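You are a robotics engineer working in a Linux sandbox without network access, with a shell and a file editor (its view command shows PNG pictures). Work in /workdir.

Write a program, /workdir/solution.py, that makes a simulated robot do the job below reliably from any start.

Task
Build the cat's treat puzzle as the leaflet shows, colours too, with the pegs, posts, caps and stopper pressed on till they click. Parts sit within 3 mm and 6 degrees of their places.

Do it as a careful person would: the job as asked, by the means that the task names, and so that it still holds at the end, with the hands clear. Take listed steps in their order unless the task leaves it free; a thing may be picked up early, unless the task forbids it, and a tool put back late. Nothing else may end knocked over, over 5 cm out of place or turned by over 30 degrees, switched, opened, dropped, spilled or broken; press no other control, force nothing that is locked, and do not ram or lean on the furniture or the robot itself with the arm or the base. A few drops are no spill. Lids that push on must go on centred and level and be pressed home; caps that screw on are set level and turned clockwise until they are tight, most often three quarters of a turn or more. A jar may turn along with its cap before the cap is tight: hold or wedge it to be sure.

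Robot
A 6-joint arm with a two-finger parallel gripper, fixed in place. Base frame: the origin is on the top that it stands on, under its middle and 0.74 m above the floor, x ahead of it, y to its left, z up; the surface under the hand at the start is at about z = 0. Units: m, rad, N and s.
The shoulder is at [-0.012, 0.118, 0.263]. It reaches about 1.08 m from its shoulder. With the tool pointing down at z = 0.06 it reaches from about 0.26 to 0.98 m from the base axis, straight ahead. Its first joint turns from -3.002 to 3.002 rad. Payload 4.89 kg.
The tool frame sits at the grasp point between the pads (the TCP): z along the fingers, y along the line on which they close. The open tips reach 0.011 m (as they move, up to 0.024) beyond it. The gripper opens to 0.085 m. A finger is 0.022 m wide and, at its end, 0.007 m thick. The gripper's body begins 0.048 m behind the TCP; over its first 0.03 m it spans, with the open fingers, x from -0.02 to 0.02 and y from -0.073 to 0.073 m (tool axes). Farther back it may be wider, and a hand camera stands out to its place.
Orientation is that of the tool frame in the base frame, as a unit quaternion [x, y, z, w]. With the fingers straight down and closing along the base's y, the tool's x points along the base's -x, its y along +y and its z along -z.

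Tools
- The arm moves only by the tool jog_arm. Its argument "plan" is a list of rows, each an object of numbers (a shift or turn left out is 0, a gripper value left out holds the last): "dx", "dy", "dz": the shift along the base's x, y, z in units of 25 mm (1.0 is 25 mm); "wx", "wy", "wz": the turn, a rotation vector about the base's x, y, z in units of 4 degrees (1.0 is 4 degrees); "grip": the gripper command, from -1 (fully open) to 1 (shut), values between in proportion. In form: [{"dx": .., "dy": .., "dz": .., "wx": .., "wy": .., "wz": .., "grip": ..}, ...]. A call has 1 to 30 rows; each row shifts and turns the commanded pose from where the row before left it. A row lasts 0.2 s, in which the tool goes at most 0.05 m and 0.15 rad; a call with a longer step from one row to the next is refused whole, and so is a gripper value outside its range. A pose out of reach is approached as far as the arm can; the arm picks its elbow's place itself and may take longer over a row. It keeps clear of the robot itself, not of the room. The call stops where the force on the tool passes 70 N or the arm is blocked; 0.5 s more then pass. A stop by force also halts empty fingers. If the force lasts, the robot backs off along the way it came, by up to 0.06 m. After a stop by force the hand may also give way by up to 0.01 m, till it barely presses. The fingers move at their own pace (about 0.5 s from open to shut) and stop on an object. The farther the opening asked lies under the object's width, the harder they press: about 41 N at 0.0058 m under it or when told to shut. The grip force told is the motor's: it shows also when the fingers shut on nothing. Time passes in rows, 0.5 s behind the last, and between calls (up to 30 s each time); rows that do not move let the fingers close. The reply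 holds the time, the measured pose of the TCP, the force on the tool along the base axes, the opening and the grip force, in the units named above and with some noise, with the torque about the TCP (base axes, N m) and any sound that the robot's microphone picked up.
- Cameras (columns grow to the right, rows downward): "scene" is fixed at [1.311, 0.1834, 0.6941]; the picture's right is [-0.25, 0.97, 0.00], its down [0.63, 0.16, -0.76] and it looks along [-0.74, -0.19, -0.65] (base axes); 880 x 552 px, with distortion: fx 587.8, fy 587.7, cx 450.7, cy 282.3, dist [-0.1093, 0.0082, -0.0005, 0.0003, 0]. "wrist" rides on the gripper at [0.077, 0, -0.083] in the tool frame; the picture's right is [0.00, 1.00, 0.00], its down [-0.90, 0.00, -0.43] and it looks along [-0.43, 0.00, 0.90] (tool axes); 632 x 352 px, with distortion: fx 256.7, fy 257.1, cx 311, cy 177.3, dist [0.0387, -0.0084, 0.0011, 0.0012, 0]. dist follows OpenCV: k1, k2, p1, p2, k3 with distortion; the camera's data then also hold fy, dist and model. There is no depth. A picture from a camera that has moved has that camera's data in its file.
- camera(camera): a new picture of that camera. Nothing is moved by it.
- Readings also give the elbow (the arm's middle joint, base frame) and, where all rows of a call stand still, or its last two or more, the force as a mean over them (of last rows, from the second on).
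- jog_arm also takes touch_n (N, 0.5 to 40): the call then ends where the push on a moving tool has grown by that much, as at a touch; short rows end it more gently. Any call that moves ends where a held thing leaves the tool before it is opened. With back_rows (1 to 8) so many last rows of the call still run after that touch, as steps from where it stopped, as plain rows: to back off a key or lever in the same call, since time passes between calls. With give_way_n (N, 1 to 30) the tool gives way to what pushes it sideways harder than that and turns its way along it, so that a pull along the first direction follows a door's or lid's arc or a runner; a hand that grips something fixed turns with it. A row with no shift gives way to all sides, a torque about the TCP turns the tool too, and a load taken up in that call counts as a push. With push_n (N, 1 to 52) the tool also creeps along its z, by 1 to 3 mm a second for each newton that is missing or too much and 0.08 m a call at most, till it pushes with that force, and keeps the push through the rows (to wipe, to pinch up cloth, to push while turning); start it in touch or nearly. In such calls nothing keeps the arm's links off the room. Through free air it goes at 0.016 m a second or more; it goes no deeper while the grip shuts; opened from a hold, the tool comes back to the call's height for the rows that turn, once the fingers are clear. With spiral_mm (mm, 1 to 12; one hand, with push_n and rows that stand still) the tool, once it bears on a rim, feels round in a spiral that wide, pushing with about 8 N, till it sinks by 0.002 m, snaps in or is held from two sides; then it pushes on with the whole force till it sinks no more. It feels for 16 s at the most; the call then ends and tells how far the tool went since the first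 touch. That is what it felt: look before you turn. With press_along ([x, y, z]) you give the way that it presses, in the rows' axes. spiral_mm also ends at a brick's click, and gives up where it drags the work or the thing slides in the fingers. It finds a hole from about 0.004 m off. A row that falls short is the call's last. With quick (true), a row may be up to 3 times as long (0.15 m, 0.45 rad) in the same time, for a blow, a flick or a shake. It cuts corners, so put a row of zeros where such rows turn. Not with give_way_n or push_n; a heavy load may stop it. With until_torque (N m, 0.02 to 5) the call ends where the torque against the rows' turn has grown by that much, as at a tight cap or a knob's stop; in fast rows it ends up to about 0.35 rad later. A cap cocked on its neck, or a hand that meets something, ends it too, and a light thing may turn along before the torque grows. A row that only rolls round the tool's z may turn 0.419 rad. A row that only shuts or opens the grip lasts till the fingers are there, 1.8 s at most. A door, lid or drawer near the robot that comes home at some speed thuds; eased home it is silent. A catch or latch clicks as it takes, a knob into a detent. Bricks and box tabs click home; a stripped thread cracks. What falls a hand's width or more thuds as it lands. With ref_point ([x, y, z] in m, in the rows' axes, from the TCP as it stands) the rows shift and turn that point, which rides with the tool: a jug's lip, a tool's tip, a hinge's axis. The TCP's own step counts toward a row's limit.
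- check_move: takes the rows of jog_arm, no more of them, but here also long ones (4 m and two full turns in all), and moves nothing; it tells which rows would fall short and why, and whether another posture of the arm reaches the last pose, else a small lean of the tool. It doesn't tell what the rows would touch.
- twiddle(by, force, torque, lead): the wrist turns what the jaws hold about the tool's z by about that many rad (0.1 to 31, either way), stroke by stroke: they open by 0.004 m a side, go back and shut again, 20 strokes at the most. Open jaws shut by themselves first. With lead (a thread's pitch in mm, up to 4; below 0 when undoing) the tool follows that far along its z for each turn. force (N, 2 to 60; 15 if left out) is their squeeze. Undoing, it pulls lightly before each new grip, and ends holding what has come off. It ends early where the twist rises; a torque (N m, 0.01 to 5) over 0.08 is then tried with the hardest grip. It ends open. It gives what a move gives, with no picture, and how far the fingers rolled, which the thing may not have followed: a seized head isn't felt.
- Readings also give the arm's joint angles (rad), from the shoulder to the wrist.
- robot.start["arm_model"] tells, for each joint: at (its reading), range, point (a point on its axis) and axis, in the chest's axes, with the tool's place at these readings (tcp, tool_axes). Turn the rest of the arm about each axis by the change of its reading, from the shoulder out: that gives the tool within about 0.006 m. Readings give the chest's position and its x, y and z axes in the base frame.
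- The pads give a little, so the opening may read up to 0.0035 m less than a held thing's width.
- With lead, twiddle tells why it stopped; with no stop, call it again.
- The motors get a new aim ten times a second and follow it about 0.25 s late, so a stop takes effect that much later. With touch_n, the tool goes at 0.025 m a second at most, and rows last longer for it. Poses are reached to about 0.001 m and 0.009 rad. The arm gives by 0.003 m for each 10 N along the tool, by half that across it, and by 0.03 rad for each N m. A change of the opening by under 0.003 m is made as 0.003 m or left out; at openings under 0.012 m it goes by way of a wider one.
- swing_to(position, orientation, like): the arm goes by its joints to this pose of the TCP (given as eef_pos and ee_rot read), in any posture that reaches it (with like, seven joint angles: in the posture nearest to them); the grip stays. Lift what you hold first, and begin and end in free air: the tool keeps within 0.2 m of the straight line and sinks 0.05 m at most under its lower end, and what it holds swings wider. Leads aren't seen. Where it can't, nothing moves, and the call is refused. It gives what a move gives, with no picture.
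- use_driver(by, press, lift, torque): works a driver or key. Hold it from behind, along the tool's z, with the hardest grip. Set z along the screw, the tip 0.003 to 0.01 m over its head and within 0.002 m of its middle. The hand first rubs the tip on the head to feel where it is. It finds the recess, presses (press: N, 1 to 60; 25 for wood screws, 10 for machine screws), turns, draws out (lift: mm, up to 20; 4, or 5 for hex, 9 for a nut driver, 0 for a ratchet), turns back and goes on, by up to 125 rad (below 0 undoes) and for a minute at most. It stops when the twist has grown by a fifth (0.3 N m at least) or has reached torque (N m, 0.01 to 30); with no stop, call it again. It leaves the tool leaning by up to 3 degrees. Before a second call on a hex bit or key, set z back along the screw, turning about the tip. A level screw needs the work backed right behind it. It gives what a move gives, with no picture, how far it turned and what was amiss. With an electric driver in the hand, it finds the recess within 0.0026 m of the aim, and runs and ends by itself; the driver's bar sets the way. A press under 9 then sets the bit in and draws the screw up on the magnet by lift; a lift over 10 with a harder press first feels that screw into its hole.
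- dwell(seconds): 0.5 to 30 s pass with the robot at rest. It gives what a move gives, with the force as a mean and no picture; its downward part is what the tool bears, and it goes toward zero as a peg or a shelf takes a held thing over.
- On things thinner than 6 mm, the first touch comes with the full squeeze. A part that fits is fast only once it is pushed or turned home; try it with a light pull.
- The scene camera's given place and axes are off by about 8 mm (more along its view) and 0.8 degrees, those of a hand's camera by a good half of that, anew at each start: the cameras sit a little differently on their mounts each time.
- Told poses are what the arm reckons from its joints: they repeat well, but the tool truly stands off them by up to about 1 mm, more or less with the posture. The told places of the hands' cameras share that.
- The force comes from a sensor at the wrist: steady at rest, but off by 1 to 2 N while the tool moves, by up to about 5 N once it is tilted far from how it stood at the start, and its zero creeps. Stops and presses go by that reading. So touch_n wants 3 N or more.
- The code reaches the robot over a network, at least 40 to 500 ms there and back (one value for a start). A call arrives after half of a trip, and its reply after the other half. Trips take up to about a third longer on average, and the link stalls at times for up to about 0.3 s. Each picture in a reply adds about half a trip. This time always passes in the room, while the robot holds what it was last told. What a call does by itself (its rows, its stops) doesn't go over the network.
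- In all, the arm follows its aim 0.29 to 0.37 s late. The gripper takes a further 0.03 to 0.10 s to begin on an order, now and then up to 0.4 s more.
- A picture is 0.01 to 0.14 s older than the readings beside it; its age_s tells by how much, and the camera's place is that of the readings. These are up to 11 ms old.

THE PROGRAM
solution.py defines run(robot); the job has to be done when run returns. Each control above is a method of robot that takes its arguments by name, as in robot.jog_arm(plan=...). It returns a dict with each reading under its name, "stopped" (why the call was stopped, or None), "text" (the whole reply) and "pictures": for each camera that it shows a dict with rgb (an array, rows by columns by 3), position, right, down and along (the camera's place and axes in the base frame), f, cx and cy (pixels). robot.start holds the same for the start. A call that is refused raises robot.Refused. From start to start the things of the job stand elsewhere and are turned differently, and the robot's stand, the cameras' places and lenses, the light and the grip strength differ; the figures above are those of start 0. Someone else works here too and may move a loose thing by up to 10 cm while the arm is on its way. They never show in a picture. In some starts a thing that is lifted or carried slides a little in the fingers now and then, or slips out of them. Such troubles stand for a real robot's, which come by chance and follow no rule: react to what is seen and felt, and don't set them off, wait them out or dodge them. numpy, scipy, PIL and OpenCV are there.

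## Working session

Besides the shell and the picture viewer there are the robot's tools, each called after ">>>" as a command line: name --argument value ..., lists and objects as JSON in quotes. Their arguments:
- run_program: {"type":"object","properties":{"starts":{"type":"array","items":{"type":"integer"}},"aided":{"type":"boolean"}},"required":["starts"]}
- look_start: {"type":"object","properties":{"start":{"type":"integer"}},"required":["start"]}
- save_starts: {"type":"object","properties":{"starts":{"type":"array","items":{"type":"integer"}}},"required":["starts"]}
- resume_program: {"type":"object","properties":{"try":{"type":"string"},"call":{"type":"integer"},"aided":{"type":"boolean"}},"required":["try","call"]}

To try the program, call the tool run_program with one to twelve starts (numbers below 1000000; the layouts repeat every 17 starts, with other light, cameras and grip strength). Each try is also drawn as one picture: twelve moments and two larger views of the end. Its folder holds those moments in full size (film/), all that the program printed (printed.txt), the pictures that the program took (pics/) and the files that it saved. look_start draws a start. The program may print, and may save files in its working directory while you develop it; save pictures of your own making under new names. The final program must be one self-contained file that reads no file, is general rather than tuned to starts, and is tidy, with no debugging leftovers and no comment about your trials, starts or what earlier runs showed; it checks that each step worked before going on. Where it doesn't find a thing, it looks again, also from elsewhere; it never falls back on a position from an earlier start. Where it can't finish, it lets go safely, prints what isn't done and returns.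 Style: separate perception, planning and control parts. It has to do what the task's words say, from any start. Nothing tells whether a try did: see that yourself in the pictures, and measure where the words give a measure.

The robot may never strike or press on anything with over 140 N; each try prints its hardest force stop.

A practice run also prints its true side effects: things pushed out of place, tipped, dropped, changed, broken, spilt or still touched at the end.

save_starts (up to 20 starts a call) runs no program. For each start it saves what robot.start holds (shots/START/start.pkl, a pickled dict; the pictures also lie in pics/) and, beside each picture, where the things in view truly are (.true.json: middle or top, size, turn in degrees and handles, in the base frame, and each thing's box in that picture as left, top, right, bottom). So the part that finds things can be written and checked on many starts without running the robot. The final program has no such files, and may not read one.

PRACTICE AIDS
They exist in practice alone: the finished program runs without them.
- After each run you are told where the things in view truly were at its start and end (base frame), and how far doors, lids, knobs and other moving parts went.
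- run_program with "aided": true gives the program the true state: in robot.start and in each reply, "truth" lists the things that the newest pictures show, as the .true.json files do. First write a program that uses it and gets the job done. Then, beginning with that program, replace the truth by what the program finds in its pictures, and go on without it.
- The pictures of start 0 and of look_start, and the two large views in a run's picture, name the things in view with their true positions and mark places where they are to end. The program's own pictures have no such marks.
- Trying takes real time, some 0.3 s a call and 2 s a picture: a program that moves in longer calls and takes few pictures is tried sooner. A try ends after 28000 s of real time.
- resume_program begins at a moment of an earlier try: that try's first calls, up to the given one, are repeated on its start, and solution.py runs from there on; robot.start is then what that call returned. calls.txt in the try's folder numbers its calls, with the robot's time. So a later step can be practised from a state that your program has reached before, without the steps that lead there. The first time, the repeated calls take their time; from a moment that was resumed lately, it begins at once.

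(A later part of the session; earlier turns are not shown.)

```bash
        return views if part in self.table.loose else None

    def hunt(self, shape):
        """Looks for a missing part: first where one was lost, then farther and farther away."""
        table = self.table
        origin = self.last_seen.get(shape, table.board.centre) * (1, 1, 0)
        around = [spot for spot in apply(levelled(table.board.pose), lattice((-0.8, -0.55, 0), (0.8, 0.55, 0), 0.26))
                  if 0.2 < np.linalg.norm(spot[:2] - self.hand.arm.shoulder[:2]) < 1.0 and table.leaflet.distance(spot[None])[0] > 0.03]
        for spot in [origin] + sorted(around, key=lambda spot: np.linalg.norm(spot - origin))[:14]:
            known = list(table.loose)
            views = self.pilot.look_over(flat_pose(*spot, yaw_of(table.board.pose)))
            self.refresh(views, spot)
            table.search(views, tiles_near([spot], 0.15), [shape])
            print("   hunt", shape.name, spot, [(round(t.score, 2), t.centre * 1e3, round(t.tilt / DEG)) for t in table.loose if t not in known])  # DEV
            for part in [t for t in table.loose if t not in known]:
                if part.score < SURE:
                    self.examine(part)
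            if any(t.shape is shape and t not in known for t in table.loose):
                return True
        return False

    def find_spots(self, point):
        """Free spots on the trays, those on the nearer tray first."""
        spots = []
        for tray in sorted(self.table.trays, key=lambda tray: np.linalg.norm(tray.centre - point)):
            views = self.pilot.look_over(tray.pose, ((0, -1), (0, 1))) if len(spots) < 2 else []
            spots += free_spots(self.table, tray, views) if views else []
        return spots
E
cat > src/80_build.py <<'E'


# ======================================================================================
# Control: building
# ======================================================================================

IN_HOLE = 3.6 * MM              # a part this near to home has found its hole, though it may not have clicked
CLEAR_OF_HOLE = 0.018           # the height over a hole's mouth from which the hand takes a last look
GRIP_PUSHES, TIP_PUSHES = (14, 26), (25, 38, 52)        # N; a part slides between the pads under a harder push


class Builder:
    def __init__(self, robot):
        self.table, self.hand = Table(), Hand(robot)
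        self.pilot = Pilot(self.hand, self.table)
        self.surveyor = Surveyor(self.pilot)
        self.places = []
        self.latched = set()                    # the places at which a part has clicked
        self.spots = []                         # free spots for putting the held part down
        self.setbacks = 0                       # since the last part went home
        self.misses = 0                         # vain tries to seat the held part

    def is_done(self, place):
        return place in self.table.seated and (place in self.latched or not place.clicks)

    def build(self):
        steps = self.surveyor.survey()
        self.places = [place for step in steps for place in step]
        for _ in range(3):
            for step in steps:
                self.do_step(step)
            self.surveyor.retried(self.inspect)
            if all(map(self.is_done, self.places)):
                return

    def do_step(self, step):
        self.setbacks = 0
        for _ in range(10 + 10 * len(step)):
            todo = [place for place in step if not self.is_done(place) and all(base in self.table.seated for base in place.bases)]
            if not todo and not self.pilot.load or self.setbacks > 7:
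                break
            try:
                unlatched = [place for place in todo if place in self.table.seated]
                if self.pilot.load:
                    self.deliver(todo)
                elif unlatched:
                    self.press_home(unlatched[0])
                elif not self.fetch(todo):
                    break
            except Setback as setback:
                print(f"setback: {setback}")
                self.setbacks += 1
                self.check_load()
        self.let_go()

    def check_load(self):
        """Notes it if the held part has left the fingers."""
        load = self.pilot.load
        if load and self.hand.opening < self.pilot.pinch.width * MM - 5 * MM:
            print(f"the {load.shape.name} has slipped out")
            self.surveyor.lose(Thing(load.shape, self.hand.tool @ load.pose))
            self.pilot.load = None

    # ---- taking a part

    def fetch(self, places):
        """Takes a part for one of some places, or one that is in its way; tells whether there is any to take."""
        table, shapes = self.table, list(dict.fromkeys(place.shape for place in places))
        self.pilot.rise()
        self.surveyor.watch_leaflet()
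        for shape in [s for s in self.surveyor.last_seen if table.missing(s) > 0]:
            self.surveyor.hunt(shape)
            self.surveyor.last_seen.pop(shape)
        if not any(t.shape in shapes for t in table.loose) and not any(self.surveyor.hunt(shape) for shape in shapes):
            return False
        parts = sorted((t for t in table.loose if t.shape in shapes),
                       key=lambda t: (t.tilt < 15 * DEG, -t.pose[2, 3] // 0.008, np.linalg.norm(t.centre - table.board.centre)))
        first = self.setbacks // 2 % len(parts)
        for part in parts[first:] + parts[:first]:
            if part in table.loose and self.take(part, places):
                return True
        for blocker in self.blockers(parts, places):
            if blocker in table.loose and self.take(blocker, []):
                return True
        raise Setback("no part can be taken as things lie")

    def blockers(self, parts, places):
        """The loose parts that lie on some places or nearest to some parts."""
        for place in places:
            yield from self.table.in_the_way(Thing(place.shape, self.table.board.pose @ place.pose))
        points = [t.centre for t in parts] + [apply(self.table.board.pose, place.pose[:3, 3]) for place in places]
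        distances = {t: t.distance(np.array(points)).min() for t in self.table.loose if t not in parts}
        yield from [t for t in sorted(distances, key=distances.get) if distances[t] < 0.1][:3]

    def take(self, part, places):
        """Picks a part up so that it can be seated, or else put down better; tells whether there is a way to."""
        table, pilot = self.table, self.pilot
        views = self.surveyor.examine(part)
        if views is None:
            raise Setback(f"the {part.shape.name} is not where it was")
        print("  take", part.shape.name, "tilt", round(part.tilt / DEG), part.centre * 1e3)  # DEV
        for place in places:
            if place.shape is part.shape and self.sits_in(part, place):
                table.loose.remove(part)
                table.seated[place] = inverse(table.board.pose) @ part.pose
                return True
        others = Table.without(table, part)
        stops = list(itertools.islice(plan_pickups(pilot.room(part), self.hand.tool, part, home_goals(others, part.shape, places)), 12))
        self.spots = []
        if not stops:
            self.spots = self.surveyor.find_spots(part.centre)
            goals = parking_goals(part.shape, self.spots, max(part.tilt + 10 * DEG, min(part.shape.tilts) * DEG))
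            stops = list(itertools.islice(plan_pickups(pilot.room(part), self.hand.tool, part, goals), 12))
        if not stops:
            return False
        first = 2 * self.setbacks % len(stops)
        stop = pilot.go(stops[first:] + stops[:first], lambda stop: stop.hover, lambda stop: stop.opening)
        print("   pick w", stop.pinch.width, "open", round(stop.opening * 1e3), "cost", round(stop.cost, 1), "lean", round(angle_between(stop.tool[:3, 2], -Z) / DEG), "to", stop.goal.place and stop.goal.place.spot)  # DEV
        self.close_on(part, stop, views)
        return True

    def close_on(self, part, stop, views):
        """From over a part: takes a last look, goes down round it, grips it and lifts it."""
        table, hand, shape = self.table, self.hand, part.shape
        hand.settle(stop.hover)
        view, others = hand.wrist_view(), table.besides(part)
        now = table.settled(shape, stop.part.pose, views + [view] * 2, others, (4, 3, 2, 1.5))
        last = judged(shape, now.pose, [view], others)
        print("      hover", round(now.score, 2), round(last.score, 2), round(last.seen), (now.centre - stop.part.centre) * 1e3, round(gap(now.pose, stop.part.pose)[1] / DEG, 1))  # DEV
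        if last.score < LOST and last.seen > 30 or np.linalg.norm(now.centre - stop.part.centre) > 4 * MM:
            raise Setback(f"the {shape.name} has moved")
        tool = shifted(stop.tool, (now.centre - stop.part.centre) * (1, 1, 0))
        hand.settle(shifted(tool, Z * (hand.tool[2, 3] - tool[2, 3])), Z * tip_reach(stop.opening))
        aim = shifted(hand.tool, Z * (tool[2, 3] - hand.tool[2, 3]))
        if hand.feel(shifted(aim, 6 * MM * Z), 5) or hand.feel(aim, 4, 2 * MM):
            print("      touch at", round((hand.tool[2, 3] - aim[2, 3]) * 1e3, 1))  # DEV
            if hand.tool[2, 3] > aim[2, 3] + 2.5 * MM:
                raise Setback(f"the fingers met something beside the {shape.name}")
            hand.withdraw(2 * MM)
        hand.set_opening(0)
        print("      grip", round(hand.opening * 1e3, 1), hand.force - hand.idle_force, (hand.tool - tool)[:3, 3] * 1e3)  # DEV
        if not -4.5 * MM < hand.opening - stop.pinch.width * MM < 1.5 * MM:
            hand.set_opening(stop.opening)
            raise Setback(f"the fingers did not get hold of the {shape.name}")
        table.loose.remove(part)
        load = Thing(shape, inverse(hand.tool) @ now.pose)
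        self.pilot.load, self.pilot.pinch, self.misses = Thing(shape, centred(load, stop.pinch)), stop.pinch, 0
        self.pilot.rise()

    # ---- setting a part down

    def deliver(self, places):
        """Seats the held part in one of some places, or else puts it down where it can be taken better."""
        pilot = self.pilot
        pilot.rise()
        goals = home_goals(self.table, pilot.load.shape, places) if self.misses < 4 else []
        stops = list(itertools.islice(plan_deliveries(pilot.room(), self.hand.tool, pilot.load, pilot.pinch, goals), 12))
        if stops:
            first = 2 * self.misses % len(stops)
            self.seat(stops[first:] + stops[:first])
        else:
            self.park(places)

    def look_at_load(self, others=()):
        """Fits the held part to a new view; gives the view and how far the part is from where it was thought to be."""
        pilot, view = self.pilot, self.hand.wrist_view()
        load = fit_load(pilot.load, view, others)
        moved = gap(load.pose, pilot.load.pose) if load.score > LOST else (0, 0)
        pilot.load = load if load.score > LOST else pilot.load
        return view, moved

    def seat(self, stops):
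        table, hand, pilot = self.table, self.hand, self.pilot

        def hover(stop):
            return shifted(stop.tool, Z * (stop.goal.place.depth * MM + CLEAR_OF_HOLE))

        try:
            stop = pilot.go(stops, hover)
        except Setback:
            self.misses += 1
            raise
        place, spin = stop.goal.place, inverse(table.board.pose) @ stop.goal.pose
        print("   seat", place.spot, "cost", round(stop.cost, 1), "lean", round(angle_between(stop.tool[:3, 2], -Z) / DEG))  # DEV
        hand.settle(hover(stop))
        view, (slid, swung) = self.look_at_load()
        if not self.surveyor.track(table.board, [view], [Thing(place.shape, hand.tool @ pilot.load.pose)]):
            self.surveyor.resurvey()
            raise Setback("the board has been moved")
        home = table.board.pose @ spin
        if slid > 3 * MM or swung > 3 * DEG or gap(home, stop.goal.pose)[0] > 3 * MM:
            return
        self.misses += 1
        self.insert(place, home)
        self.release(stop.opening, stop.hover[2, 3] - stop.tool[2, 3])
        table.seated[place] = place.pose
        self.verify(place, [hand.wrist_view()])
        self.setbacks = 0

    def insert(self, place, home):
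        """Lowers the held part into its hole, feels for the hole if it meets the rim, and pushes it home."""
        hand, held = self.hand, self.pilot.load.pose
        tool = home @ inverse(held)

        def height():
            return (hand.tool @ held)[2, 3] - home[2, 3]

        def descend(to, force, step):
            return hand.feel(shifted(hand.tool, Z * (to - height())), force, step)

        hand.clicked = False
        hand.settle(shifted(tool, Z * height()), held[:3, 3])
        print("      aim error", (hand.tool @ held - home)[:2, 3] * 1e3, rotvec((hand.tool @ held)[:3, :3] @ home[:3, :3].T) / DEG)  # DEV
        if not descend(place.depth * MM + 4 * MM, 5, 5 * MM):
            descend(-4 * MM, 4, 2 * MM)
        print("      touch", round(height() * 1e3, 1), hand.force - hand.idle_force, hand.clicked)  # DEV
        if IN_HOLE < height() < place.depth * MM + 5 * MM:
            hand.push(10, 5, spiral_mm=4)
            print("      SPIRAL", round(height() * 1e3, 1), (hand.tool @ held - home)[:2, 3] * 1e3, hand.force - hand.idle_force, hand.clicked, hand.reply["stopped"])  # DEV
        self.check_load()
        if not self.pilot.load or height() > IN_HOLE:
            hand.relax()
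            raise Setback(f"the {place.shape.name} did not go into its place")
        for force in GRIP_PUSHES if place.clicks else GRIP_PUSHES[:1]:
            if not hand.clicked and height() > -3 * MM:
                hand.push(force)
                print("      push", force, round(height() * 1e3, 1), hand.force - hand.idle_force, hand.clicked)  # DEV
        if hand.clicked:
            self.latched.add(place)

    def release(self, opening, rise):
        self.hand.relax()
        self.hand.set_opening(opening)
        self.pilot.load = None
        self.hand.withdraw(rise)

    def sits_in(self, part, place):
        home = self.table.board.pose @ place.pose
        turned = 0 if part.shape.is_round else abs(wrap(2 * (yaw_of(part.pose) - yaw_of(home)))) / 2
        offset = part.centre - apply(home, part.shape.centre)
        return (np.hypot(*offset[:2]) < 2 * MM and -2.5 * MM < offset[2] < (3.5 if place.clicks else 2.2) * MM
                and max(part.tilt, turned) < 4.5 * DEG)

    def verify(self, place, views):
        """Makes sure that a part sits in its place; if it does not, it counts as loose again."""
        table, home = self.table, self.table.board.pose @ place.pose
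        del table.seated[place]
        others = table.besides(None)
        part = fit(place.shape, home, views, stiffness((0.3, 0.3, 0.2), (0.5, 0.5, 0.5)), others, (3, 2, 1.5))
        print("      verify", round(part.score, 2), round(part.seen), (part.pose - home)[:3, 3] * 1e3, round(gap(part.pose, home)[1] / DEG, 1))  # DEV
        if part.score < LIKELY or not self.sits_in(part, place):
            table.seated[place] = place.pose
            views = self.pilot.look_round(part.centre, 3, others)
            del table.seated[place]
            self.surveyor.refresh(views, part.centre)
            home = table.board.pose @ place.pose
            part = max((fit(place.shape, shifted(home, Z * rise), views, LOOSE, others, (6, 4, 3, 2, 1.5))
                        for rise in (0, place.depth * MM / 2, place.depth * MM)), key=lambda t: t.score)
            print("      verify again", round(part.score, 2), round(part.seen), (part.pose - home)[:3, 3] * 1e3, round(gap(part.pose, home)[1] / DEG, 1))  # DEV
        if part.score > LOST and self.sits_in(part, place):
            table.seated[place] = place.pose
            return
        self.latched.discard(place)
        if part.score > LIKELY:
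            table.loose.append(part)
        else:
            self.surveyor.lose(part)
        raise Setback(f"{place} does not sit right")

    def press_home(self, place):
        """Presses a seated part with the shut fingertips until it clicks."""
        table, hand, pilot = self.table, self.hand, self.pilot
        pilot.rise()
        hand.set_opening(0)
        tools = plan_presses(Room(hand.arm, [t for t in pilot.room().things if not self.is_at(t, place)]), hand.tool,
                             Thing(place.shape, table.board.pose @ place.pose))
        tool = pilot.go(tools, lambda T: shifted(T, Z * CLEAR_OF_HOLE))
        before = table.board.pose
        hand.settle(shifted(tool, Z * CLEAR_OF_HOLE))
        if not self.surveyor.track(table.board, [hand.wrist_view()]):
            self.surveyor.resurvey()
            raise Setback("the board has been moved")
        tool = table.board.pose @ inverse(before) @ tool
        hand.settle(shifted(tool, Z * CLEAR_OF_HOLE), Z * tip_reach(0))
        hand.clicked = False
        hand.feel(shifted(hand.tool, Z * (tool[2, 3] - hand.tool[2, 3] - 3 * MM)), 4, 2 * MM)
        print("   press", place.spot, "touch", round((hand.tool - tool)[2, 3] * 1e3, 1))  # DEV
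        for force in TIP_PUSHES:
            if not hand.clicked and abs(hand.tool[2, 3] - tool[2, 3]) < 5 * MM:
                hand.push(force, 10)
                print("      push", force, round((hand.tool - tool)[2, 3] * 1e3, 1), hand.force - hand.idle_force, hand.clicked)  # DEV
        if hand.clicked:
            self.latched.add(place)
        hand.relax()
        hand.withdraw(0.025)
        self.verify(place, [hand.wrist_view()])
        if place not in self.latched:
            raise Setback(f"{place} did not click")

    def is_at(self, thing, place):
        return thing.shape is place.shape and gap(thing.pose, self.table.board.pose @ place.pose)[0] < 5 * MM

    def park(self, places=()):
        """Puts the held part down on a tray, so that it can be taken for one of some places if that is possible."""
        hand, pilot, shape = self.hand, self.pilot, self.pilot.load.shape
        self.spots = self.spots or self.surveyor.find_spots(hand.tool[:3, 3])
        room, homes = pilot.room(), home_goals(self.table, shape, places)
        stops = list(itertools.islice(plan_deliveries(room, hand.tool, pilot.load, pilot.pinch, parking_goals(shape, self.spots)), 14))
        for stop in stops:
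            if homes and stop.part.tilt > 60 * DEG:
                onward = next(plan_pickups(room, stop.tool, stop.part, homes), None)
                stop.cost += onward.cost / 2 if onward else 6
        stop = pilot.go(sorted(stops, key=lambda stop: stop.cost), lambda stop: shifted(stop.tool, 0.025 * Z))
        print("   park", stop.part.centre * 1e3, "tilt", round(stop.part.tilt / DEG), "cost", round(stop.cost, 1), "lean", round(angle_between(stop.tool[:3, 2], -Z) / DEG))  # DEV
        hand.settle(shifted(stop.tool, 0.025 * Z))
        slid, swung = self.look_at_load()[1]
        if slid > 3 * MM or swung > 6 * DEG:
            return
        if not hand.feel(shifted(hand.tool, -0.02 * Z), 4):
            hand.feel(shifted(hand.tool, -0.01 * Z), 3, 1.5 * MM)
        part = Thing(shape, hand.tool @ pilot.load.pose)
        print("      down", (part.pose - stop.part.pose)[:3, 3] * 1e3, hand.force - hand.idle_force)  # DEV
        self.table.loose.append(part)
        self.release(stop.opening, stop.hover[2, 3] - stop.tool[2, 3])
        self.spots = []

    def let_go(self):
        """Leaves the hand empty: the held part goes on a tray, or failing that on whatever is under it."""
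        for _ in range(3):
            try:
                if self.pilot.load:
                    self.park()
            except Setback as setback:
                print(f"setback: {setback}")
                self.check_load()
        if self.pilot.load:
            self.hand.feel(shifted(self.hand.tool, -Z * lowest_point(self.hand.tool, self.hand.opening, self.pilot.load)), 4)
            self.surveyor.lose(Thing(self.pilot.load.shape, self.hand.tool @ self.pilot.load.pose))
            self.release(self.hand.opening + 0.01, 0.03)

    # ---- the end

    def inspect(self):
        """Looks over the board; whatever no longer sits in its place counts as loose again."""
        table = self.table
        views = self.pilot.look_over(levelled(table.board.pose) @ flat_pose(0, 0, 0.03, np.pi / 2))
        self.surveyor.refresh(views, table.board.centre)
        for place in [p for p in table.seated if not any(p in other.bases and other.shape is not TUBE for other in table.seated) or p.shape is TUBE]:
            home = Thing(place.shape, table.board.pose @ place.pose)
            try:
                self.verify(place, views_of(home.centre, views))
            except Setback as setback:
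                print(f"setback: {setback}")

    def finish(self):
        """Lets go, takes the hand clear, and tells what is not done."""
        try:
            self.let_go()
            self.hand.withdraw(max(0.25 - self.hand.tool[2, 3], 0.01))
            self.hand.set_opening(WIDE)
        except Setback as setback:
            print(f"setback: {setback}")
        undone = [place for place in self.places if not self.is_done(place)]
        for place in undone:
            print(f"not done: {place}" + (" has not clicked" if place in self.table.seated else ""))
        if not undone:
            print("the puzzle is built" if self.places else "not done: nothing is built")


def run(robot):
    builder = Builder(robot)
    try:
        builder.build()
    except Setback as setback:
        print(f"giving up: {setback}")
    finally:
        builder.finish()
E
rm src/70_job.py
python - <<'E'
p='/workdir/src/30_finding.py';s=open(p).read()
s=s.replace('''    def in_the_way(self, part):
        """The loose parts that would hinder a part's being lowered into a pose."""
        way = np.concatenate([apply(part.pose, part.shape.skin) + Z * rise for rise in (0.008, 0.02, 0.035)])
        return [t for t in self.loose if t.distance(way).min() < 1.5 * MM]
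''','''    def home(self, place):
        return Thing(place.shape, self.board.pose @ place.pose)

    def in_the_way(self, place):
        """The loose parts that would hinder a part's being lowered into a place."""
        way = np.concatenate([apply(self.home(place).pose, place.shape.skin) + Z * rise for rise in (0.008, 0.02, 0.035)])
        return [t for t in self.loose if t.distance(way).min() < 1.5 * MM]
''')
s=s.replace("self.seated = {}                    # place -> the part's pose on the board","self.seated = []                    # the places that are filled")
s=s.replace("[Thing(place.shape, self.board.pose @ T) for place, T in self.seated.items()]","[self.home(place) for place in self.seated]")
open(p,'w').write(s)
p='/workdir/src/50_grasps.py';s=open(p).read()
a=s.index('def home_goals');b=s.index('def parking_goals')
s=s[:a]+'''def home_goals(table, part, places):
    """The poses in which a part sits in one of some places, if no other loose part lies there."""
    return [Goal(table.home(place).pose @ spin, place) for place in places
            if place.shape is part.shape and set(table.in_the_way(place)) <= {part} for spin in part.shape.spins]


'''+s[b:]
open(p,'w').write(s)
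p='/workdir/src/80_build.py';s=open(p).read()
s=s.replace("self.table.in_the_way(Thing(place.shape, self.table.board.pose @ place.pose))","self.table.in_the_way(place)")
s=s.replace("[apply(self.table.board.pose, place.pose[:3, 3]) for place in places]","[self.table.home(place).centre for place in places]")
s=s.replace("table.seated[place] = inverse(table.board.pose) @ part.pose","table.seated.append(place)")
s=s.replace("table.seated[place] = place.pose","table.seated.append(place)").replace("del table.seated[place]","table.seated.remove(place)")
s=s.replace("        others = Table.without(table, part)\n","").replace("home_goals(others, part.shape, places)","home_goals(table, part, places)")
s=s.replace("home_goals(self.table, pilot.load.shape, places)","home_goals(self.table, pilot.load, places)").replace("home_goals(self.table, shape, places)","home_goals(self.table, pilot.load, places)")
s=s.replace('''        tools = plan_presses(Room(hand.arm, [t for t in pilot.room().things if not self.is_at(t, place)]), hand.tool,
                             Thing(place.shape, table.board.pose @ place.pose))
''','''        others = [table.home(other) for other in table.seated if other is not place] + table.loose + table.slabs
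        tools = plan_presses(Room(hand.arm, others), hand.tool, table.home(place))
''')
a=s.index('    def is_at(');b=s.index('    def park(');s=s[:a]+s[b:]
s=s.replace('''        for place in [p for p in table.seated if not any(p in other.bases and other.shape is not TUBE for other in table.seated) or p.shape is TUBE]:
            home = Thing(place.shape, table.board.pose @ place.pose)
            try:
                self.verify(place, views_of(home.centre, views))
''','''        for place in [p for p in table.seated if p.shape is TUBE or not any(p in other.bases for other in table.seated)]:
            try:
                self.verify(place, views_of(table.home(place).centre, views))
''')
open(p,'w').write(s)
E
sed -i 's/home_goals(tb,part.shape,todo)/home_goals(tb,part,todo)/; s/tb.seated\[pl\]=pl.pose/tb.seated.append(pl)/' dev/t_plan.py
cat > dev/build.sh <<'E'
cd /workdir
if [ $# -eq 0 ]; then cat src/*.py | grep -v '# DEV$' > solution.py; else cat src/*.py > solution.py; fi
for h in "$@"; do cat dev/$h.py >> solution.py; done
python -c "import ast;ast.parse(open('/workdir/solution.py').read())" && wc -l solution.py
E
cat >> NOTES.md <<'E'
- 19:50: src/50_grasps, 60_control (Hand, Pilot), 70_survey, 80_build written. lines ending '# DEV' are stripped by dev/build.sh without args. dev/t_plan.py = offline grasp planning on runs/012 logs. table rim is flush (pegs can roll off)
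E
sh dev/build.sh hook; python -m pyflakes solution.py 2>&1 | head; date
```

```text
2494 solution.py
python3.13: No module named pyflakes
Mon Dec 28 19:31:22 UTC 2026
```

>>> run_program --starts '[6,11]' --aided true

```text
start 6: the program ran to its end; ended at 2542 s after 1220 calls; force stops 0; side effects: none; picture: runs/014_start6/film.png
truly, at the start (base frame, m): cat puzzle board middle [0.49, -0.502, 0.011], turned -3.0 degrees; treat cup middle [0.083, -0.441, 0.035], turned -178.0 degrees; red cup cover middle [0.158, -0.383, 0.031], turned -1.0 degrees; treat cup middle [0.157, -0.466, 0.035], turned -1.0 degrees; yellow cup cover middle [0.231, -0.384, 0.031], turned -1.0 degrees; treat cup middle [0.256, -0.475, 0.035], turned -92.0 degrees; blue cup cover middle [0.079, -0.365, 0.031], turned -1.0 degrees; wavy fence middle [0.788, -0.587, 0.026], turned 0.0 degrees; wavy fence middle [0.788, -0.537, 0.026], turned 0.0 degrees; treat tube middle [0.885, -0.565, 0.05], turned 93.0 degrees; tall peg middle [0.095, -0.592, 0.036], turned -1.0 degrees; short peg middle [0.096, -0.538, 0.026], turned -1.0 degrees; tall peg middle [0.156, -0.539, 0.036], turned -1.0 degrees; short peg middle [0.155, -0.593, 0.026], turned -1.0 degrees; tall peg middle [0.216, -0.54, 0.036], turned -1.0 degrees; short peg middle [0.291, -0.597, 0.009], turned -84.0 degrees
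truly, at the end (base frame, m): cat puzzle board middle [0.49, -0.5, 0.011], turned -4.0 degrees; treat cup middle [0.499, -0.439, 0.027], turned -88.0 degrees; red cup cover middle [0.368, -0.429, 0.05], turned 66.0 degrees; treat cup middle [0.433, -0.434, 0.027], turned 73.0 degrees; yellow cup cover middle [0.432, -0.434, 0.05], turned 46.0 degrees; treat cup middle [0.367, -0.429, 0.027], turned -51.0 degrees; blue cup cover middle [0.498, -0.439, 0.05], turned 44.0 degrees; wavy fence middle [0.565, -0.532, 0.03], turned -5.0 degrees; wavy fence middle [0.562, -0.584, 0.03], turned -4.0 degrees; treat tube middle [0.599, -0.453, 0.069], turned 176.0 degrees; tall peg middle [0.095, -0.592, 0.036], turned -1.0 degrees; short peg middle [0.096, -0.538, 0.026], turned -1.0 degrees; tall peg middle [0.156, -0.539, 0.036], turned -1.0 degrees; short peg middle [0.219, -0.295, 0.009], turned -7.0 degrees; tall peg middle [0.151, -0.392, 0.027], turned -120.0 degrees; short peg middle [0.346, -0.565, 0.03], turned 85.0 degrees
1 0.1] False
[1174]       SPIRAL 4.6 [ 0.47 -0.36] [0.77 0.48 7.08] False stopped in row 5: it sank and bears again, or is held from two sides; the commanded pose is now the measured one
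[1175] setback: the short peg did not go into its place
[1178]    seat (-46, -76, 10) cost 0.4 lean 0
[1180]       load 0.42 [0.   0.17 0.08] [ 0.01  0.02 -0.  ] | free 0.4 [-1.82  0.1   1.92] [ 0.   -0.17  0.  ] 63
[1180]       track board 0.81 163 [-0.19  0.27  0.1 ] -0.03
[1180]       aim error [ 0.08 -0.5 ] [-0.03 -0.16  0.12]
[1182]       touch 9.6 [0.9 0.2 0.9] False
[1183]       SPIRAL 4.9 [ 1.06 -0.45] [0.4  0.08 7.53] False stopped in row 5: it sank and bears again, or is held from two sides; the commanded pose is now the measured one
[1184] setback: the short peg did not go into its place
[1187]    seat (-92, -22, 10) cost 0.4 lean 0
[1188]       load 0.37 [-0.14  0.03 -0.09] [ 0.   -0.06  0.  ] | free 0.45 [-0.17  0.12 -2.66] [-0.   -4.19 -0.  ] 63
[1188]       track board 0.87 167 [ 0.66 -0.06 -0.03] 0.08
[1190]       aim error [ 0.06 -0.83] [-0.01 -0.34 -0.12]
[1192]       touch 9.5 [ 0.  -0.2  1.6] False
[1193]       SPIRAL 5.0 [ 0.18 -0.5 ] [-0.13  0.38  7.78] False stopped in row 5: it sank and bears again, or is held from two sides; the commanded pose is now the measured one
[1194] setback: the short peg did not go into its place
[1199] setback: there is no clear way for the arm
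[1199] setback: there is no clear way for the arm
[1199] setback: there is no clear way for the arm
[1213]       track board 0.87 994 [ 0.12 -0.43 -0.2 ] -0.1
[1213]       verify 0.66 299 [ 0.01 -0.71  0.05] 0.6
[1213]       verify 0.61 163 [-0.35  0.01  0.12] 0.2
[1213]       verify 0.21 68 [ 0.48 -0.06  0.05] 0.2
[1219]       verify again 0.52 193 [-0.25 -0.37  2.13] 3.2
[1219]       verify 0.63 85 [ 0.62 -0.45  0.09] 0.2
[1219]       verify 0.69 349 [-0.61 -0.15  0.02] 0.3
[1219]       verify 0.75 352 [-0.38 -0.   -0.06] 0.4
[1219]       verify 0.78 260 [ 0.87 -0.87 -0.18] 0.2
[1219]       verify 0.9 558 [ 0.39 -0.34 -0.26] 0.2
[1219]       verify 0.86 470 [ 0.12 -0.29 -0.3 ] 0.1
[1219]       verify 0.81 158 [-0.04  0.    0.06] 0.0
[1220] not done: the tall peg at (-138, -22) mm on the board
[1220] not done: the short peg at (-92, -22) mm on the board
[1220] not done: the tall peg at (-46, -22) mm on the board
[1220] not done: the tall peg at (-92, -76) mm on the board
[1220] not done: the short peg at (-46, -76) mm on the board
calls 1220 real 3247s waited 3062s began 19:31:55

start 11: the program ran to its end; ended at 2104 s after 1010 calls; force stops 0; side effects: none; picture: runs/014_start11/film.png
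truly, at the start (base frame, m): cat puzzle board middle [0.483, -0.488, 0.011], turned 0.0 degrees; treat cup middle [0.086, -0.48, 0.035], turned -74.0 degrees; red cup cover middle [0.172, -0.377, 0.031], turned 0.0 degrees; treat cup middle [0.235, -0.602, 0.035], turned 112.0 degrees; yellow cup cover middle [0.261, -0.353, 0.031], turned -96.0 degrees; treat cup middle [0.245, -0.46, 0.035], turned 0.0 degrees; blue cup cover middle [0.176, -0.442, 0.031], turned 49.0 degrees; wavy fence middle [0.812, -0.586, 0.026], turned 6.0 degrees; wavy fence middle [0.806, -0.536, 0.026], turned 6.0 degrees; treat tube middle [0.854, -0.464, 0.05], turned 6.0 degrees; tall peg middle [0.112, -0.587, 0.036], turned 0.0 degrees; short peg middle [0.112, -0.533, 0.026], turned 0.0 degrees; tall peg middle [0.172, -0.533, 0.036], turned 0.0 degrees; short peg middle [0.164, -0.632, 0.009], turned 180.0 degrees; tall peg middle [0.232, -0.533, 0.036], turned 0.0 degrees; short peg middle [0.085, -0.626, 0.009], turned 9.0 degrees
truly, at the end (base frame, m): cat puzzle board middle [0.481, -0.487, 0.011], turned -1.0 degrees; treat cup middle [0.487, -0.425, 0.027], turned 35.0 degrees; red cup cover middle [0.354, -0.423, 0.05], turned 2.0 degrees; treat cup middle [0.421, -0.424, 0.027], turned 156.0 degrees; yellow cup cover middle [0.42, -0.424, 0.05], turned -48.0 degrees; treat cup middle [0.354, -0.423, 0.027], turned 40.0 degrees; blue cup cover middle [0.487, -0.426, 0.05], turned 92.0 degrees; wavy fence middle [0.559, -0.514, 0.03], turned -1.0 degrees; wavy fence middle [0.558, -0.566, 0.03], turned -1.0 degrees; treat tube middle [0.588, -0.433, 0.069], turned -1.0 degrees; tall peg middle [0.112, -0.587, 0.036], turned 0.0 degrees; short peg middle [0.112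, -0.533, 0.026], turned 0.0 degrees; tall peg middle [0.172, -0.533, 0.036], turned 0.0 degrees; short peg middle [0.377, -0.527, 0.031], turned 145.0 degrees; tall peg middle [0.228, -0.479, 0.027], turned -70.0 degrees; short peg middle [0.391, -0.437, 0.031], turned -150.0 degrees
-0.  ] | free 0.22 [1.33 0.04 0.61] [ 0.   -0.69 -0.  ] 69
[976]       track board 0.76 171 [-0.23 -0.75 -0.05] 0.08
[977]       aim error [-0.29  0.48] [-0.05 -0.16 -0.09]
[979]       touch 13.0 [0.2 0.4 0.9] False
[980]       SPIRAL 7.2 [2.01 1.81] [-0.61  1.17  7.32] False stopped in row 5: it sank and bears again, or is held from two sides; the commanded pose is now the measured one
[981] setback: the short peg did not go into its place
[984]    seat (-92, -22, 10) cost 2.2 lean 53
[985]       load 0.23 [ 0.82 -0.09  0.61] [ 0.01 -0.05 -0.01] | free 0.24 [ 1.34 -0.07  0.43] [ 0.01  1.84 -0.01] 69
[985]       track board 0.8 202 [ 1.18  0.01 -0.11] 0.04
[986]       aim error [-0.11  0.44] [-0.34  0.16 -0.14]
[988]       touch 13.2 [0.2 0.7 1.4] False
[989]       SPIRAL 8.0 [1.11 2.48] [-0.2   0.61  7.76] False stopped in row 5: it sank and bears again, or is held from two sides; the commanded pose is now the measured one
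[990] setback: the short peg did not go into its place
[993]    seat (-138, -76, 10) cost 2.2 lean 53
[995]       load 0.19 [ 0.76 -0.21  0.61] [ 0.   -0.03 -0.01] | free 0.24 [ 1.37 -0.13  0.97] [ 0.01  3.9  -0.01] 68
[995]       track board 0.84 244 [-0.34 -0.51  0.19] -0.01
[995]       aim error [ 0.59 -0.17] [-0.32 -0.1   0.12]
[997]       touch 13.3 [-0.1  0.1  1.3] False
[998]       SPIRAL 11.0 [3.27 4.3 ] [-1.18  0.18  7.72] False stopped in row 5: the held thing left the tool; the commanded pose is now the measured one
[998] the short peg has slipped out
[999] setback: the short peg did not go into its place
[1009]       track board 0.83 990 [0.69 1.31 0.56] -0.07
[1009]       verify 0.6 553 [ 1.1  -0.01  0.17] 0.1
[1009]       verify 0.45 144 [0.69 0.06 0.22] 0.2
[1009]       verify 0.48 239 [0.15 0.15 0.29] 0.2
[1009]       verify 0.74 203 [1.19 0.   0.3 ] 0.2
[1009]       verify 0.77 346 [ 0.   -0.56 -0.12] 0.4
[1009]       verify 0.81 356 [ 0.53 -0.79 -0.04] 0.3
[1009]       verify 0.8 320 [-0.11 -0.4  -0.08] 0.2
[1009]       verify 0.89 469 [ 0.99 -0.   -0.01] 0.8
[1009]       verify 0.79 499 [ 0.57 -0.06 -0.19] 0.5
[1010] not done: the tall peg at (-138, -22) mm on the board
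[1010] not done: the short peg at (-92, -22) mm on the board
[1010] not done: the tall peg at (-46, -22) mm on the board
[1010] not done: the short peg at (-138, -76) mm on the board
[1010] not done: the tall peg at (-92, -76) mm on the board
[1010] not done: the short peg at (-46, -76) mm on the board
calls 1010 real 2585s waited 2380s began 19:31:55
```

```bash
cd /workdir && ls runs | tail -3 && wc -l runs/014_*/printed.txt && head -215 runs/014_start6/printed.txt | cut -c1-170
```

```text
013_start7
014_start11
014_start6
  474 runs/014_start11/printed.txt
  586 runs/014_start6/printed.txt
 1060 total
[4]    board 0.92 [ 488.22 -504.81   -3.12] -3.145154836143672
[10]    calibrated 0.93 [ 489.83 -501.77   -0.11] [ 3.51  3.36 -2.49] [0.92 0.9  0.92 0.91]
[13]    leaflet 0.69 0.58 [ 522.38 -260.45    0.59] -3.4965823284438193
[20]    calibrated 0.93 [ 489.79 -501.77   -0.17] [ 4.44  3.19 -2.69] [0.91 0.9  0.92 0.91 0.88 0.87 0.9 ]
[22]    plan (['red', 'yellow', 'blue'], ['orange', 'teal', 'orange', 'teal', 'orange', 'teal'])
[30]    tray 0.91 0.76 [295.81  43.43  -0.48] 4
[40]    tray 0.82 0.75 [-334.51    1.4    -0.11] 4
[40]    parts [('short peg', 0.68, 89)] missing []
[45]       track tray 0.85 106 [0.11 0.1  0.45] -0.06
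[45]       refit post 0.63 238 [-0.21 -0.01  0.41] tilt 0.0
[45]       refit cap 0.33 128 [-0.24 -2.67  2.19] tilt 88.0
[45]   take post tilt 0 [ 717.56 -480.88   48.96]
[49]    pick w 12 open 22 cost 0.9 lean 0 to (140, 56, 8)
[50]       hover 0.61 0.62 174 [ 0.63 -1.33  0.1 ] 0.2
[54]       grip 12.1 [-0.17  0.06  0.14] [0.4  1.21 0.34]
[57]    seat (140, 56, 8) cost 0.0 lean 0
[58]       load 0.66 [0.69 0.1  0.27] [0.02 0.02 0.01] | free 0.72 [ 1.68  0.14 -0.68] [ 0.03 -0.01  0.02] 94
[58]       track board 0.85 197 [ 0.47 -0.45  0.02] -0.04
[60]       aim error [ 0.34 -0.33] [-0.06  0.03 -0.19]
[62]       touch 11.9 [-0.4 -0.2 -0.4] False
[63]       SPIRAL 1.2 [-0.3 -3. ] [-2.13 -1.16  6.75] False stopped in row 5: it sank and bears again, or is held from two sides; the commanded pose is now the measured o
[64]       push 14 0.9 [-2.87 -0.59 12.91] False
[65]       push 26 0.0 [-5.86  4.19 24.33] True
[70]       verify 0.7 134 [-0.   -0.15  0.01] 0.4
[77]       track tray 0.8 159 [-0.09 -0.43 -0.22] 0.09
[77]       refit post 0.63 304 [ 0.63 -0.15 -0.25] tilt 0.0
[77]   take post tilt 0 [ 772.92 -480.78   48.76]
[81]    pick w 12 open 28 cost 0.1 lean 0 to (70, 56, 8)
[83]       hover 0.72 0.77 174 [ 0.34  0.01 -0.02] 0.5
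[86]       grip 12.1 [ 0.08 -0.24  0.39] [ 0.25 -0.42 -0.16]
[89]    seat (70, 56, 8) cost 0.1 lean 0
[90]       load 0.67 [-0.18  0.36 -0.11] [0.02 0.12 0.04] | free 0.73 [-1.16  0.32  1.96] [ 0.03 -0.37  0.04] 89
[90]       track board 0.85 207 [-0.21 -0.7  -0.04] -0.17
[90]       aim error [0.48 0.18] [0.02 0.12 0.27]
[92]       touch 1.2 [-0.3 -0.3  0.9] False
[93]       push 14 0.2 [-3.82  0.57 11.88] True
[99]       verify 0.74 148 [-0.05 -0.29 -0.06] 0.7
[109]       track tray 0.78 149 [0.1  0.12 0.06] -0.03
[109]       refit tube 0.62 669 [-0.04 -0.28  0.24] tilt 0.0
[109]   take tube tilt 0 [ 884.71 -565.92   49.82]
[114]    pick w 32.4 open 48 cost 9.7 lean 45 to (105, 56, 37.3)
[115]       hover 0.7 0.78 351 [-0.1  0.6  0.2] 0.1
[118]       grip 31.9 [-0.18 -0.12 -0.43] [ 0.7  -0.55  0.76]
[122]    seat (105, 56, 37.3) cost 2.2 lean 45
[123]       load 0.7 [-1.1   0.22  0.35] [ 0.02 -0.47 -0.04] | free 0.73 [-1.7   0.23  1.81] [-0.   -0.51 -0.01] 336
[123]       track board 0.77 95 [-0.66  0.33  0.14] 0.08
[125]       aim error [-0.05 -0.32] [-0.19  0.03 -0.34]
[127]       touch 0.3 [-0.1 -0.8  1.1] False
[128]       push 14 0.2 [-0.6  -0.52 10.21] False
[134]       verify 0.63 325 [-0.23  0.54  0.28] 0.4
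[141]       track board 0.68 68 [0.42 0.36 0.04] 0.02
[141]       track tray 0.83 109 [-0.1   0.44  0.08] -0.05
[141]       refit cap 0.69 123 [-0.04  0.39  0.3 ] tilt 0.0
[141]   take cap tilt 0 [ 704.81 -407.13   24.58]
[145]    pick w 37 open 53 cost 3.2 lean 0 to (70, 56, 88)
[146]       hover 0.71 0.58 70 [-0.23 -0.09 -0.16] 0.1
[149]       grip 36.7 [-0.03  0.39  0.26] [0.42 0.62 0.3 ]
[152]    seat (70, 56, 88) cost 1.2 lean 0
[153]       load 0.41 [-0.55  0.04 -0.39] [ 0.   -0.04 -0.  ] | free 0.52 [-3.94  0.08  4.8 ] [-0.   -0.05  0.01] 70
[153]       track board 0.88 140 [ 0.03  0.11 -0.04] -0.08
[156]    seat (70, 56, 88) cost 1.1 lean 0
[157]       load 0.62 [0.15 0.08 0.11] [-0.01 -0.    0.01] | free 0.61 [0.19 0.08 0.13] [-0.01  0.09  0.01] 60
[157]       track board 0.87 140 [-0.05  0.1  -0.  ] 0.02
[157]       aim error [-0.13 -0.43] [-0.    0.06 -0.06]
[159]       touch 5.1 [0.  0.1 1.1] False
[160]       SPIRAL -1.6 [ 3.29 -1.26] [-0.84  0.61  7.6 ] False stopped in row 5: it sank and bears again, or is held from two sides; the commanded pose is now the measur
[161]       push 14 -1.8 [-2.02  2.92 12.25] False
[162]       push 26 -3.0 [-4.84  6.06 23.63] True
[168]       verify 0.54 70 [ 0.68 -0.18  0.16] 0.0
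[176]       track tray 0.84 193 [ 0.61 -0.5  -0.16] 0.14
[176]       refit cap 0.58 130 [ 0.71 -0.44 -0.17] tilt 0.0
[176]   take cap tilt 0 [ 772.15 -418.59   24.44]
[181]    pick w 37 open 53 cost 3.2 lean 0 to (140, 56, 88)
[183]       hover 0.66 0.53 70 [-0.03 -0.03 -0.05] 0.3
[186]       grip 36.7 [0.6  0.12 1.41] [-0.62 -0.38  0.74]
[189]    seat (140, 56, 88) cost 1.2 lean 0
[190]       load 0.47 [-0.41 -0.02 -0.08] [ 0.    0.06 -0.  ] | free 0.67 [-2.99  0.08  2.86] [ 0.   -0.63 -0.  ] 70
[190]       track board 0.83 127 [-0.18 -0.74  0.03] -0.07
[193]    seat (140, 56, 88) cost 1.1 lean 1
[195]       load 0.67 [ 0.36 -0.13  0.36] [-0.  0. -0.] | free 0.67 [ 0.04 -0.11  0.87] [ 0.   -0.06 -0.  ] 70
[195]       track board 0.81 124 [ 0.08  0.17 -0.  ] -0.02
[197]       aim error [0.03 0.23] [-0.21 -0.2  -0.18]
[199]       touch 6.9 [-0.8 -0.1  0.6] False
[200]       SPIRAL -0.0 [-0.97 -0.45] [-0.52 -0.15  7.65] False stopped in row 5: it sank and bears again, or is held from two sides; the commanded pose is now the measur
[201]       push 14 -0.5 [-2.14  2.12 12.81] False
[202]       push 26 -1.5 [-5.25  5.6  24.45] True
[208]       verify 0.67 70 [-0.33 -0.42  0.06] 0.1
[215]       track tray 0.83 191 [-0.5   0.06  0.11] -0.21
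[215]       refit stopper 0.76 109 [-0.3  -0.19  0.12] tilt 0.0
[215]   take stopper tilt 0 [ 847.75 -390.88   19.41]
[219]    pick w 32 open 48 cost 4.6 lean 5 to (105, 56, 94.3)
[220]       hover 0.8 0.69 60 [ 0.06 -0.26 -0.04] 10.8
[223]       grip 31.7 [-0.21  0.13 -0.44] [-0.45  0.33  0.36]
[225]    seat (105, 56, 94.3) cost 0.5 lean 5
[226]       load 0.56 [-0.41  0.02  0.17] [ 0.    0.21 -0.  ] | free 0.72 [-2.51 -0.12  2.81] [-0.   -1.94  0.  ] 72
[226]       track board 0.85 246 [ 1.03  0.5  -0.05] -0.29
[227]    seat (105, 56, 94.3) cost 0.0 lean 3
[228]       load 0.72 [-0.35  0.14 -0.15] [ 0.    0.01 -0.  ] | free 0.72 [-0.53  0.14  0.03] [ 0.   -0.24 -0.  ] 68
[228]       track board 0.87 238 [-0.23 -0.08  0.03] -0.01
[228]       aim error [0.06 0.07] [0.06 0.27 0.04]
[230]       touch -0.8 [0.1 0.8 0.4] False
[231]       push 14 -1.3 [-2.71  3.4  12.89] False
[232]       push 26 -2.6 [-5.57  6.14 23.86] True
[238]       verify 0.67 68 [ 0.31 -0.43 -0.16] 0.0
[244]       track tray 0.86 128 [-0.28 -0.01  0.32] -0.02
[244]       refit cup 0.82 316 [-0.19  0.11  0.2 ] tilt 0.0
[244]   take cup tilt 0 [ 254.8  -474.98   34.87]
[248]    pick w 42 open 58 cost 1.4 lean 0 to (-128, 62, 10)
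[249]       hover 0.82 0.77 167 [-0.11 -0.01  0.01] 1.6
[252]       grip 42.0 [ 0.12  0.18 -0.02] [-0.59 -0.41  0.03]
[255]    seat (-128, 62, 10) cost 0.4 lean 0
[257]       load 0.72 [-0.15  0.04 -0.12] [-0.02 -0.4  -0.  ] | free 0.73 [-0.31  0.05 -0.12] [-0.01 -0.87 -0.  ] 165
[257]       track board 0.87 139 [-0.18  0.24  0.02] 0.0
[257]       aim error [0.52 0.14] [ 0.18  0.16 -0.1 ]
[259]       touch 0.2 [0.3 0.3 1.2] False
[260]       push 14 -0.1 [-1.03  2.85 12.42] False
[265]       verify 0.76 119 [0.2  0.25 0.02] 0.4
[273]       track tray 0.82 135 [-0.09 -0.46  0.02] 0.18
[273]       refit cup 0.77 317 [0.13 0.05 0.12] tilt 0.0
[273]   take cup tilt 0 [ 155.92 -465.73   34.91]
[278]    pick w 42 open 58 cost 1.4 lean 0 to (-62, 62, 10)
[279]       hover 0.83 0.82 167 [-0.11  0.02 -0.  ] 9.2
[282]       grip 41.1 [ 0.05  0.22 -0.43] [0.19 0.02 0.2 ]
[285]    seat (-62, 62, 10) cost 0.5 lean 0
[286]       load 0.69 [-0.03  0.   -0.21] [-0.01 -0.36 -0.  ] | free 0.7 [ 0.06  0.   -0.49] [-0.   -0.79 -0.  ] 160
[286]       track board 0.87 149 [ 0.34 -0.18 -0.1 ] -0.01
[287]       aim error [0.18 0.02] [ 0.   -0.15 -0.1 ]
[289]       touch 0.1 [ 0.2 -0.4  0.5] False
[290]       push 14 -0.0 [-1.7   3.21 12.91] False
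[296]       verify 0.76 120 [-0.12 -0.42  0.09] 0.3
[305]       track tray 0.73 149 [-0.08  0.39  0.04] -0.03
[305]       refit cup 0.78 318 [-0.09  0.07  0.06] tilt 0.0
[305]   take cup tilt 0 [  82.11 -440.68   34.95]
[310]    pick w 42 open 58 cost 1.8 lean 0 to (4, 62, 10)
[311]       hover 0.73 0.73 167 [ 0.65  0.03 -0.01] 1.6
[314]       grip 41.6 [0.13 0.45 0.47] [-0.36  0.74 -0.05]
[318]    seat (4, 62, 10) cost 0.5 lean 0
[321]       load 0.59 [-0.05  0.38  0.4 ] [ 0.01 -0.37  0.  ] | free 0.6 [-0.77  0.3   1.1 ] [ 0.01 -0.98  0.  ] 161
[321]       track board 0.84 132 [ 0.11  0.63 -0.02] 0.02
[323]       aim error [ 0.15 -0.39] [ 0.3  -0.18 -0.1 ]
[325]       touch -0.4 [-0.3  0.   1.1] False
[326]       push 14 -0.6 [-0.44  2.38 12.76] False
[332]       verify 0.84 120 [0.02 0.14 0.09] 0.2
[339]       track tray 0.81 96 [0.69 0.07 0.1 ] -0.05
[339]       refit yellow cover 0.73 178 [0.04 0.32 0.35] tilt 0.0
[339]   take yellow cover tilt 0 [ 230.64 -383.46   30.89]
[343]    pick w 14 open 30 cost 1.0 lean 0 to (-62, 62, 37)
[344]       hover 0.81 0.76 88 [-0.05  0.2   0.01] 3.5
[347]       grip 13.6 [0.07 0.24 0.44] [ 0.21  0.46 -0.29]
[350]    seat (-62, 62, 37) cost 0.5 lean 0
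[351]       load 0.22 [0.08 0.05 0.12] [-0.01  0.16  0.  ] | free 0.26 [ 0.63  0.01 -1.8 ] [-0.    8.55  0.  ] 75
[351]       track board 0.81 145 [-0.24  0.12  0.1 ] -0.02
[351]       aim error [-0.07 -0.37] [-0.35  0.07 -0.15]
[353]       touch 0.1 [0.2 0.  0.5] False
[354]       push 14 -0.1 [-0.78  1.92 12.75] False
[360]       verify 0.68 89 [-0.59 -0.16 -0.16] 0.1
[368]       track tray 0.83 122 [-0.02  0.24 -0.05] 0.02
[368]       refit red cover 0.77 182 [0.97 0.14 0.01] tilt 0.0
[368]   take red cover tilt 0 [ 157.76 -382.46   30.87]
[373]    pick w 14 open 30 cost 1.0 lean 0 to (-128, 62, 37)
[375]       hover 0.38 0.01 92 [-0.02 -0.01  0.03] 11.6
[375] setback: the red cover has moved
[382]       track tray 0.72 166 [ 0.44 -0.24 -0.17] -0.1
[382]       refit red cover 0.0 188 [-0.11  1.93 -0.12] tilt 0.0
[382] setback: the red cover is not where it was
[390] REFUSED jog_arm row 3 steps farther than a row can; nothing moved
[390]       no view: a move was refused (row 3 steps farther than a row can; nothing moved)
[393]       track tray 0.82 257 [-1.09 -0.14  0.05] 0.08
[393]    hunt red cover [ 0.16 -0.38  0.  ] [(0.76, array([ 138.96, -472.8 ,   30.8 ]), 0)]
[399]       track tray 0.78 142 [0.83 0.17 0.1 ] -0.03
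[399]       refit blue cover 0.7 184 [0.39 0.11 0.21] tilt 0.0
[399]   take blue cover tilt 0 [  78.66 -364.81   31.01]
[404]    pick w 14 open 30 cost 2.4 lean 15 to (4, 62, 37)
[406]       hover 0.7 0.65 111 [-0.2  -0.25 -0.06] 0.4
[409]       grip 13.6 [ 0.08 -0.21 -0.1 ] [ 0.49  0.39 -0.08]
[413]    seat (4, 62, 37) cost 0.2 lean 15
[415]       load 0.63 [-0.17  0.06  0.21] [-0.   -0.04  0.  ] | free 0.67 [-0.87  0.03  1.3 ] [ 0.   -0.74 -0.  ] 95
[415]       track board 0.85 159 [ 0.13 -0.83 -0.08] -0.04
[416]       aim error [-0.41 -0.14] [-0.04 -0.17  0.13]
[418]       touch -0.2 [0.1 0.2 1.1] False
[419]       push 14 -0.4 [-1.29  1.64 13.22] False
[425]       verify 0.75 100 [-0.21 -0.05  0.01] 0.4
[433]       track tray 0.81 142 [-0.87 -0.36 -0.12] 0.06
[433]       refit red cover 0.77 182 [-0.23  0.06 -0.02] tilt 0.0
[433]   take red cover tilt 0 [ 138.73 -472.74   30.78]
[438]    pick w 14 open 30 cost 1.0 lean 0 to (-128, 62, 37)
[439]       hover 0.81 0.74 91 [-0.08 -0.19 -0.08] 1.9
[442]       grip 13.6 [-0.1  -0.6   0.23] [-1.15  0.33 -0.37]
[445]    seat (-128, 62, 37) cost 0.5 lean 0
[446]       load 0.67 [0.14 0.02 0.19] [-0.01  0.07  0.  ] | free 0.67 [-0.2   0.01  0.72] [-0.01  0.07  0.  ] 75
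[446]       track board 0.89 165 [-0.22  0.05  0.01] 0.01
[446]       aim error [ 0.39 -0.25] [-0.14 -0.04 -0.2 ]
[448]       touch -0.2 [0.6 0.1 0.1] False
[449]       push 14 -0.4 [-0.35  2.99 12.52] False
[455]       verify 0.58 88 [ 0.73 -0.61 -0.19] 0.2
[463]       track tray 0.78 140 [-0.13  0.29 -0.06] 0.09
[463]       refit fence 0.73 234 [-0.2  -0.16 -0.1 ] tilt 0.0
[463]   take fence tilt 0 [ 787.57 -537.7    25.64]
[468]    pick w 12 open 28 cost 1.5 lean 5 to (78, -78, 10)
[469]       hover 0.86 0.86 137 [-0.12 -0.15 -0.02] 0.0
[472]       grip 12.1 [-0.73  0.36  0.27] [-0.06 -0.14 -0.05]
[475]    seat (78, -78, 10) cost 0.1 lean 5
[477]       load 0.65 [-0.08 -0.04  0.13] [-0.   -0.07 -0.08] | free 0.67 [-0.04 -0.08  2.12] [-0.01  0.9  -0.08] 100
[477]       track board 0.75 109 [-0.2  -0.28  0.07] 0.04
[480]       aim error [-0.21 -0.6 ] [-0.29 -0.04 -0.07]
[482]       touch -0.6 [-0.3  0.3  0.2] False
[483]       push 14 -0.7 [-3.04  4.36 13.29] False
[489]       verify 0.88 137 [ 0.39 -0.42 -0.07] 0.4
[496]       track tray 0.84 113 [-0.15 -0.08  0.12] 0.01
[496]       refit fence 0.75 202 [ 0.19 -0.18  0.15] tilt 0.0
[496]   take fence tilt 0 [ 787.29 -587.77   25.81]
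[501]    pick w 12 open 28 cost 2.5 lean 20 to (78, -26, 10)
[502]       hover 0.88 0.85 152 [ 0.06 -0.15 -0.04] 0.2
[505]       grip 12.1 [-0.2   0.09  0.09] [-0.34  0.    0.73]
[508]    seat (78, -26, 10) cost 0.2 lean 20
```

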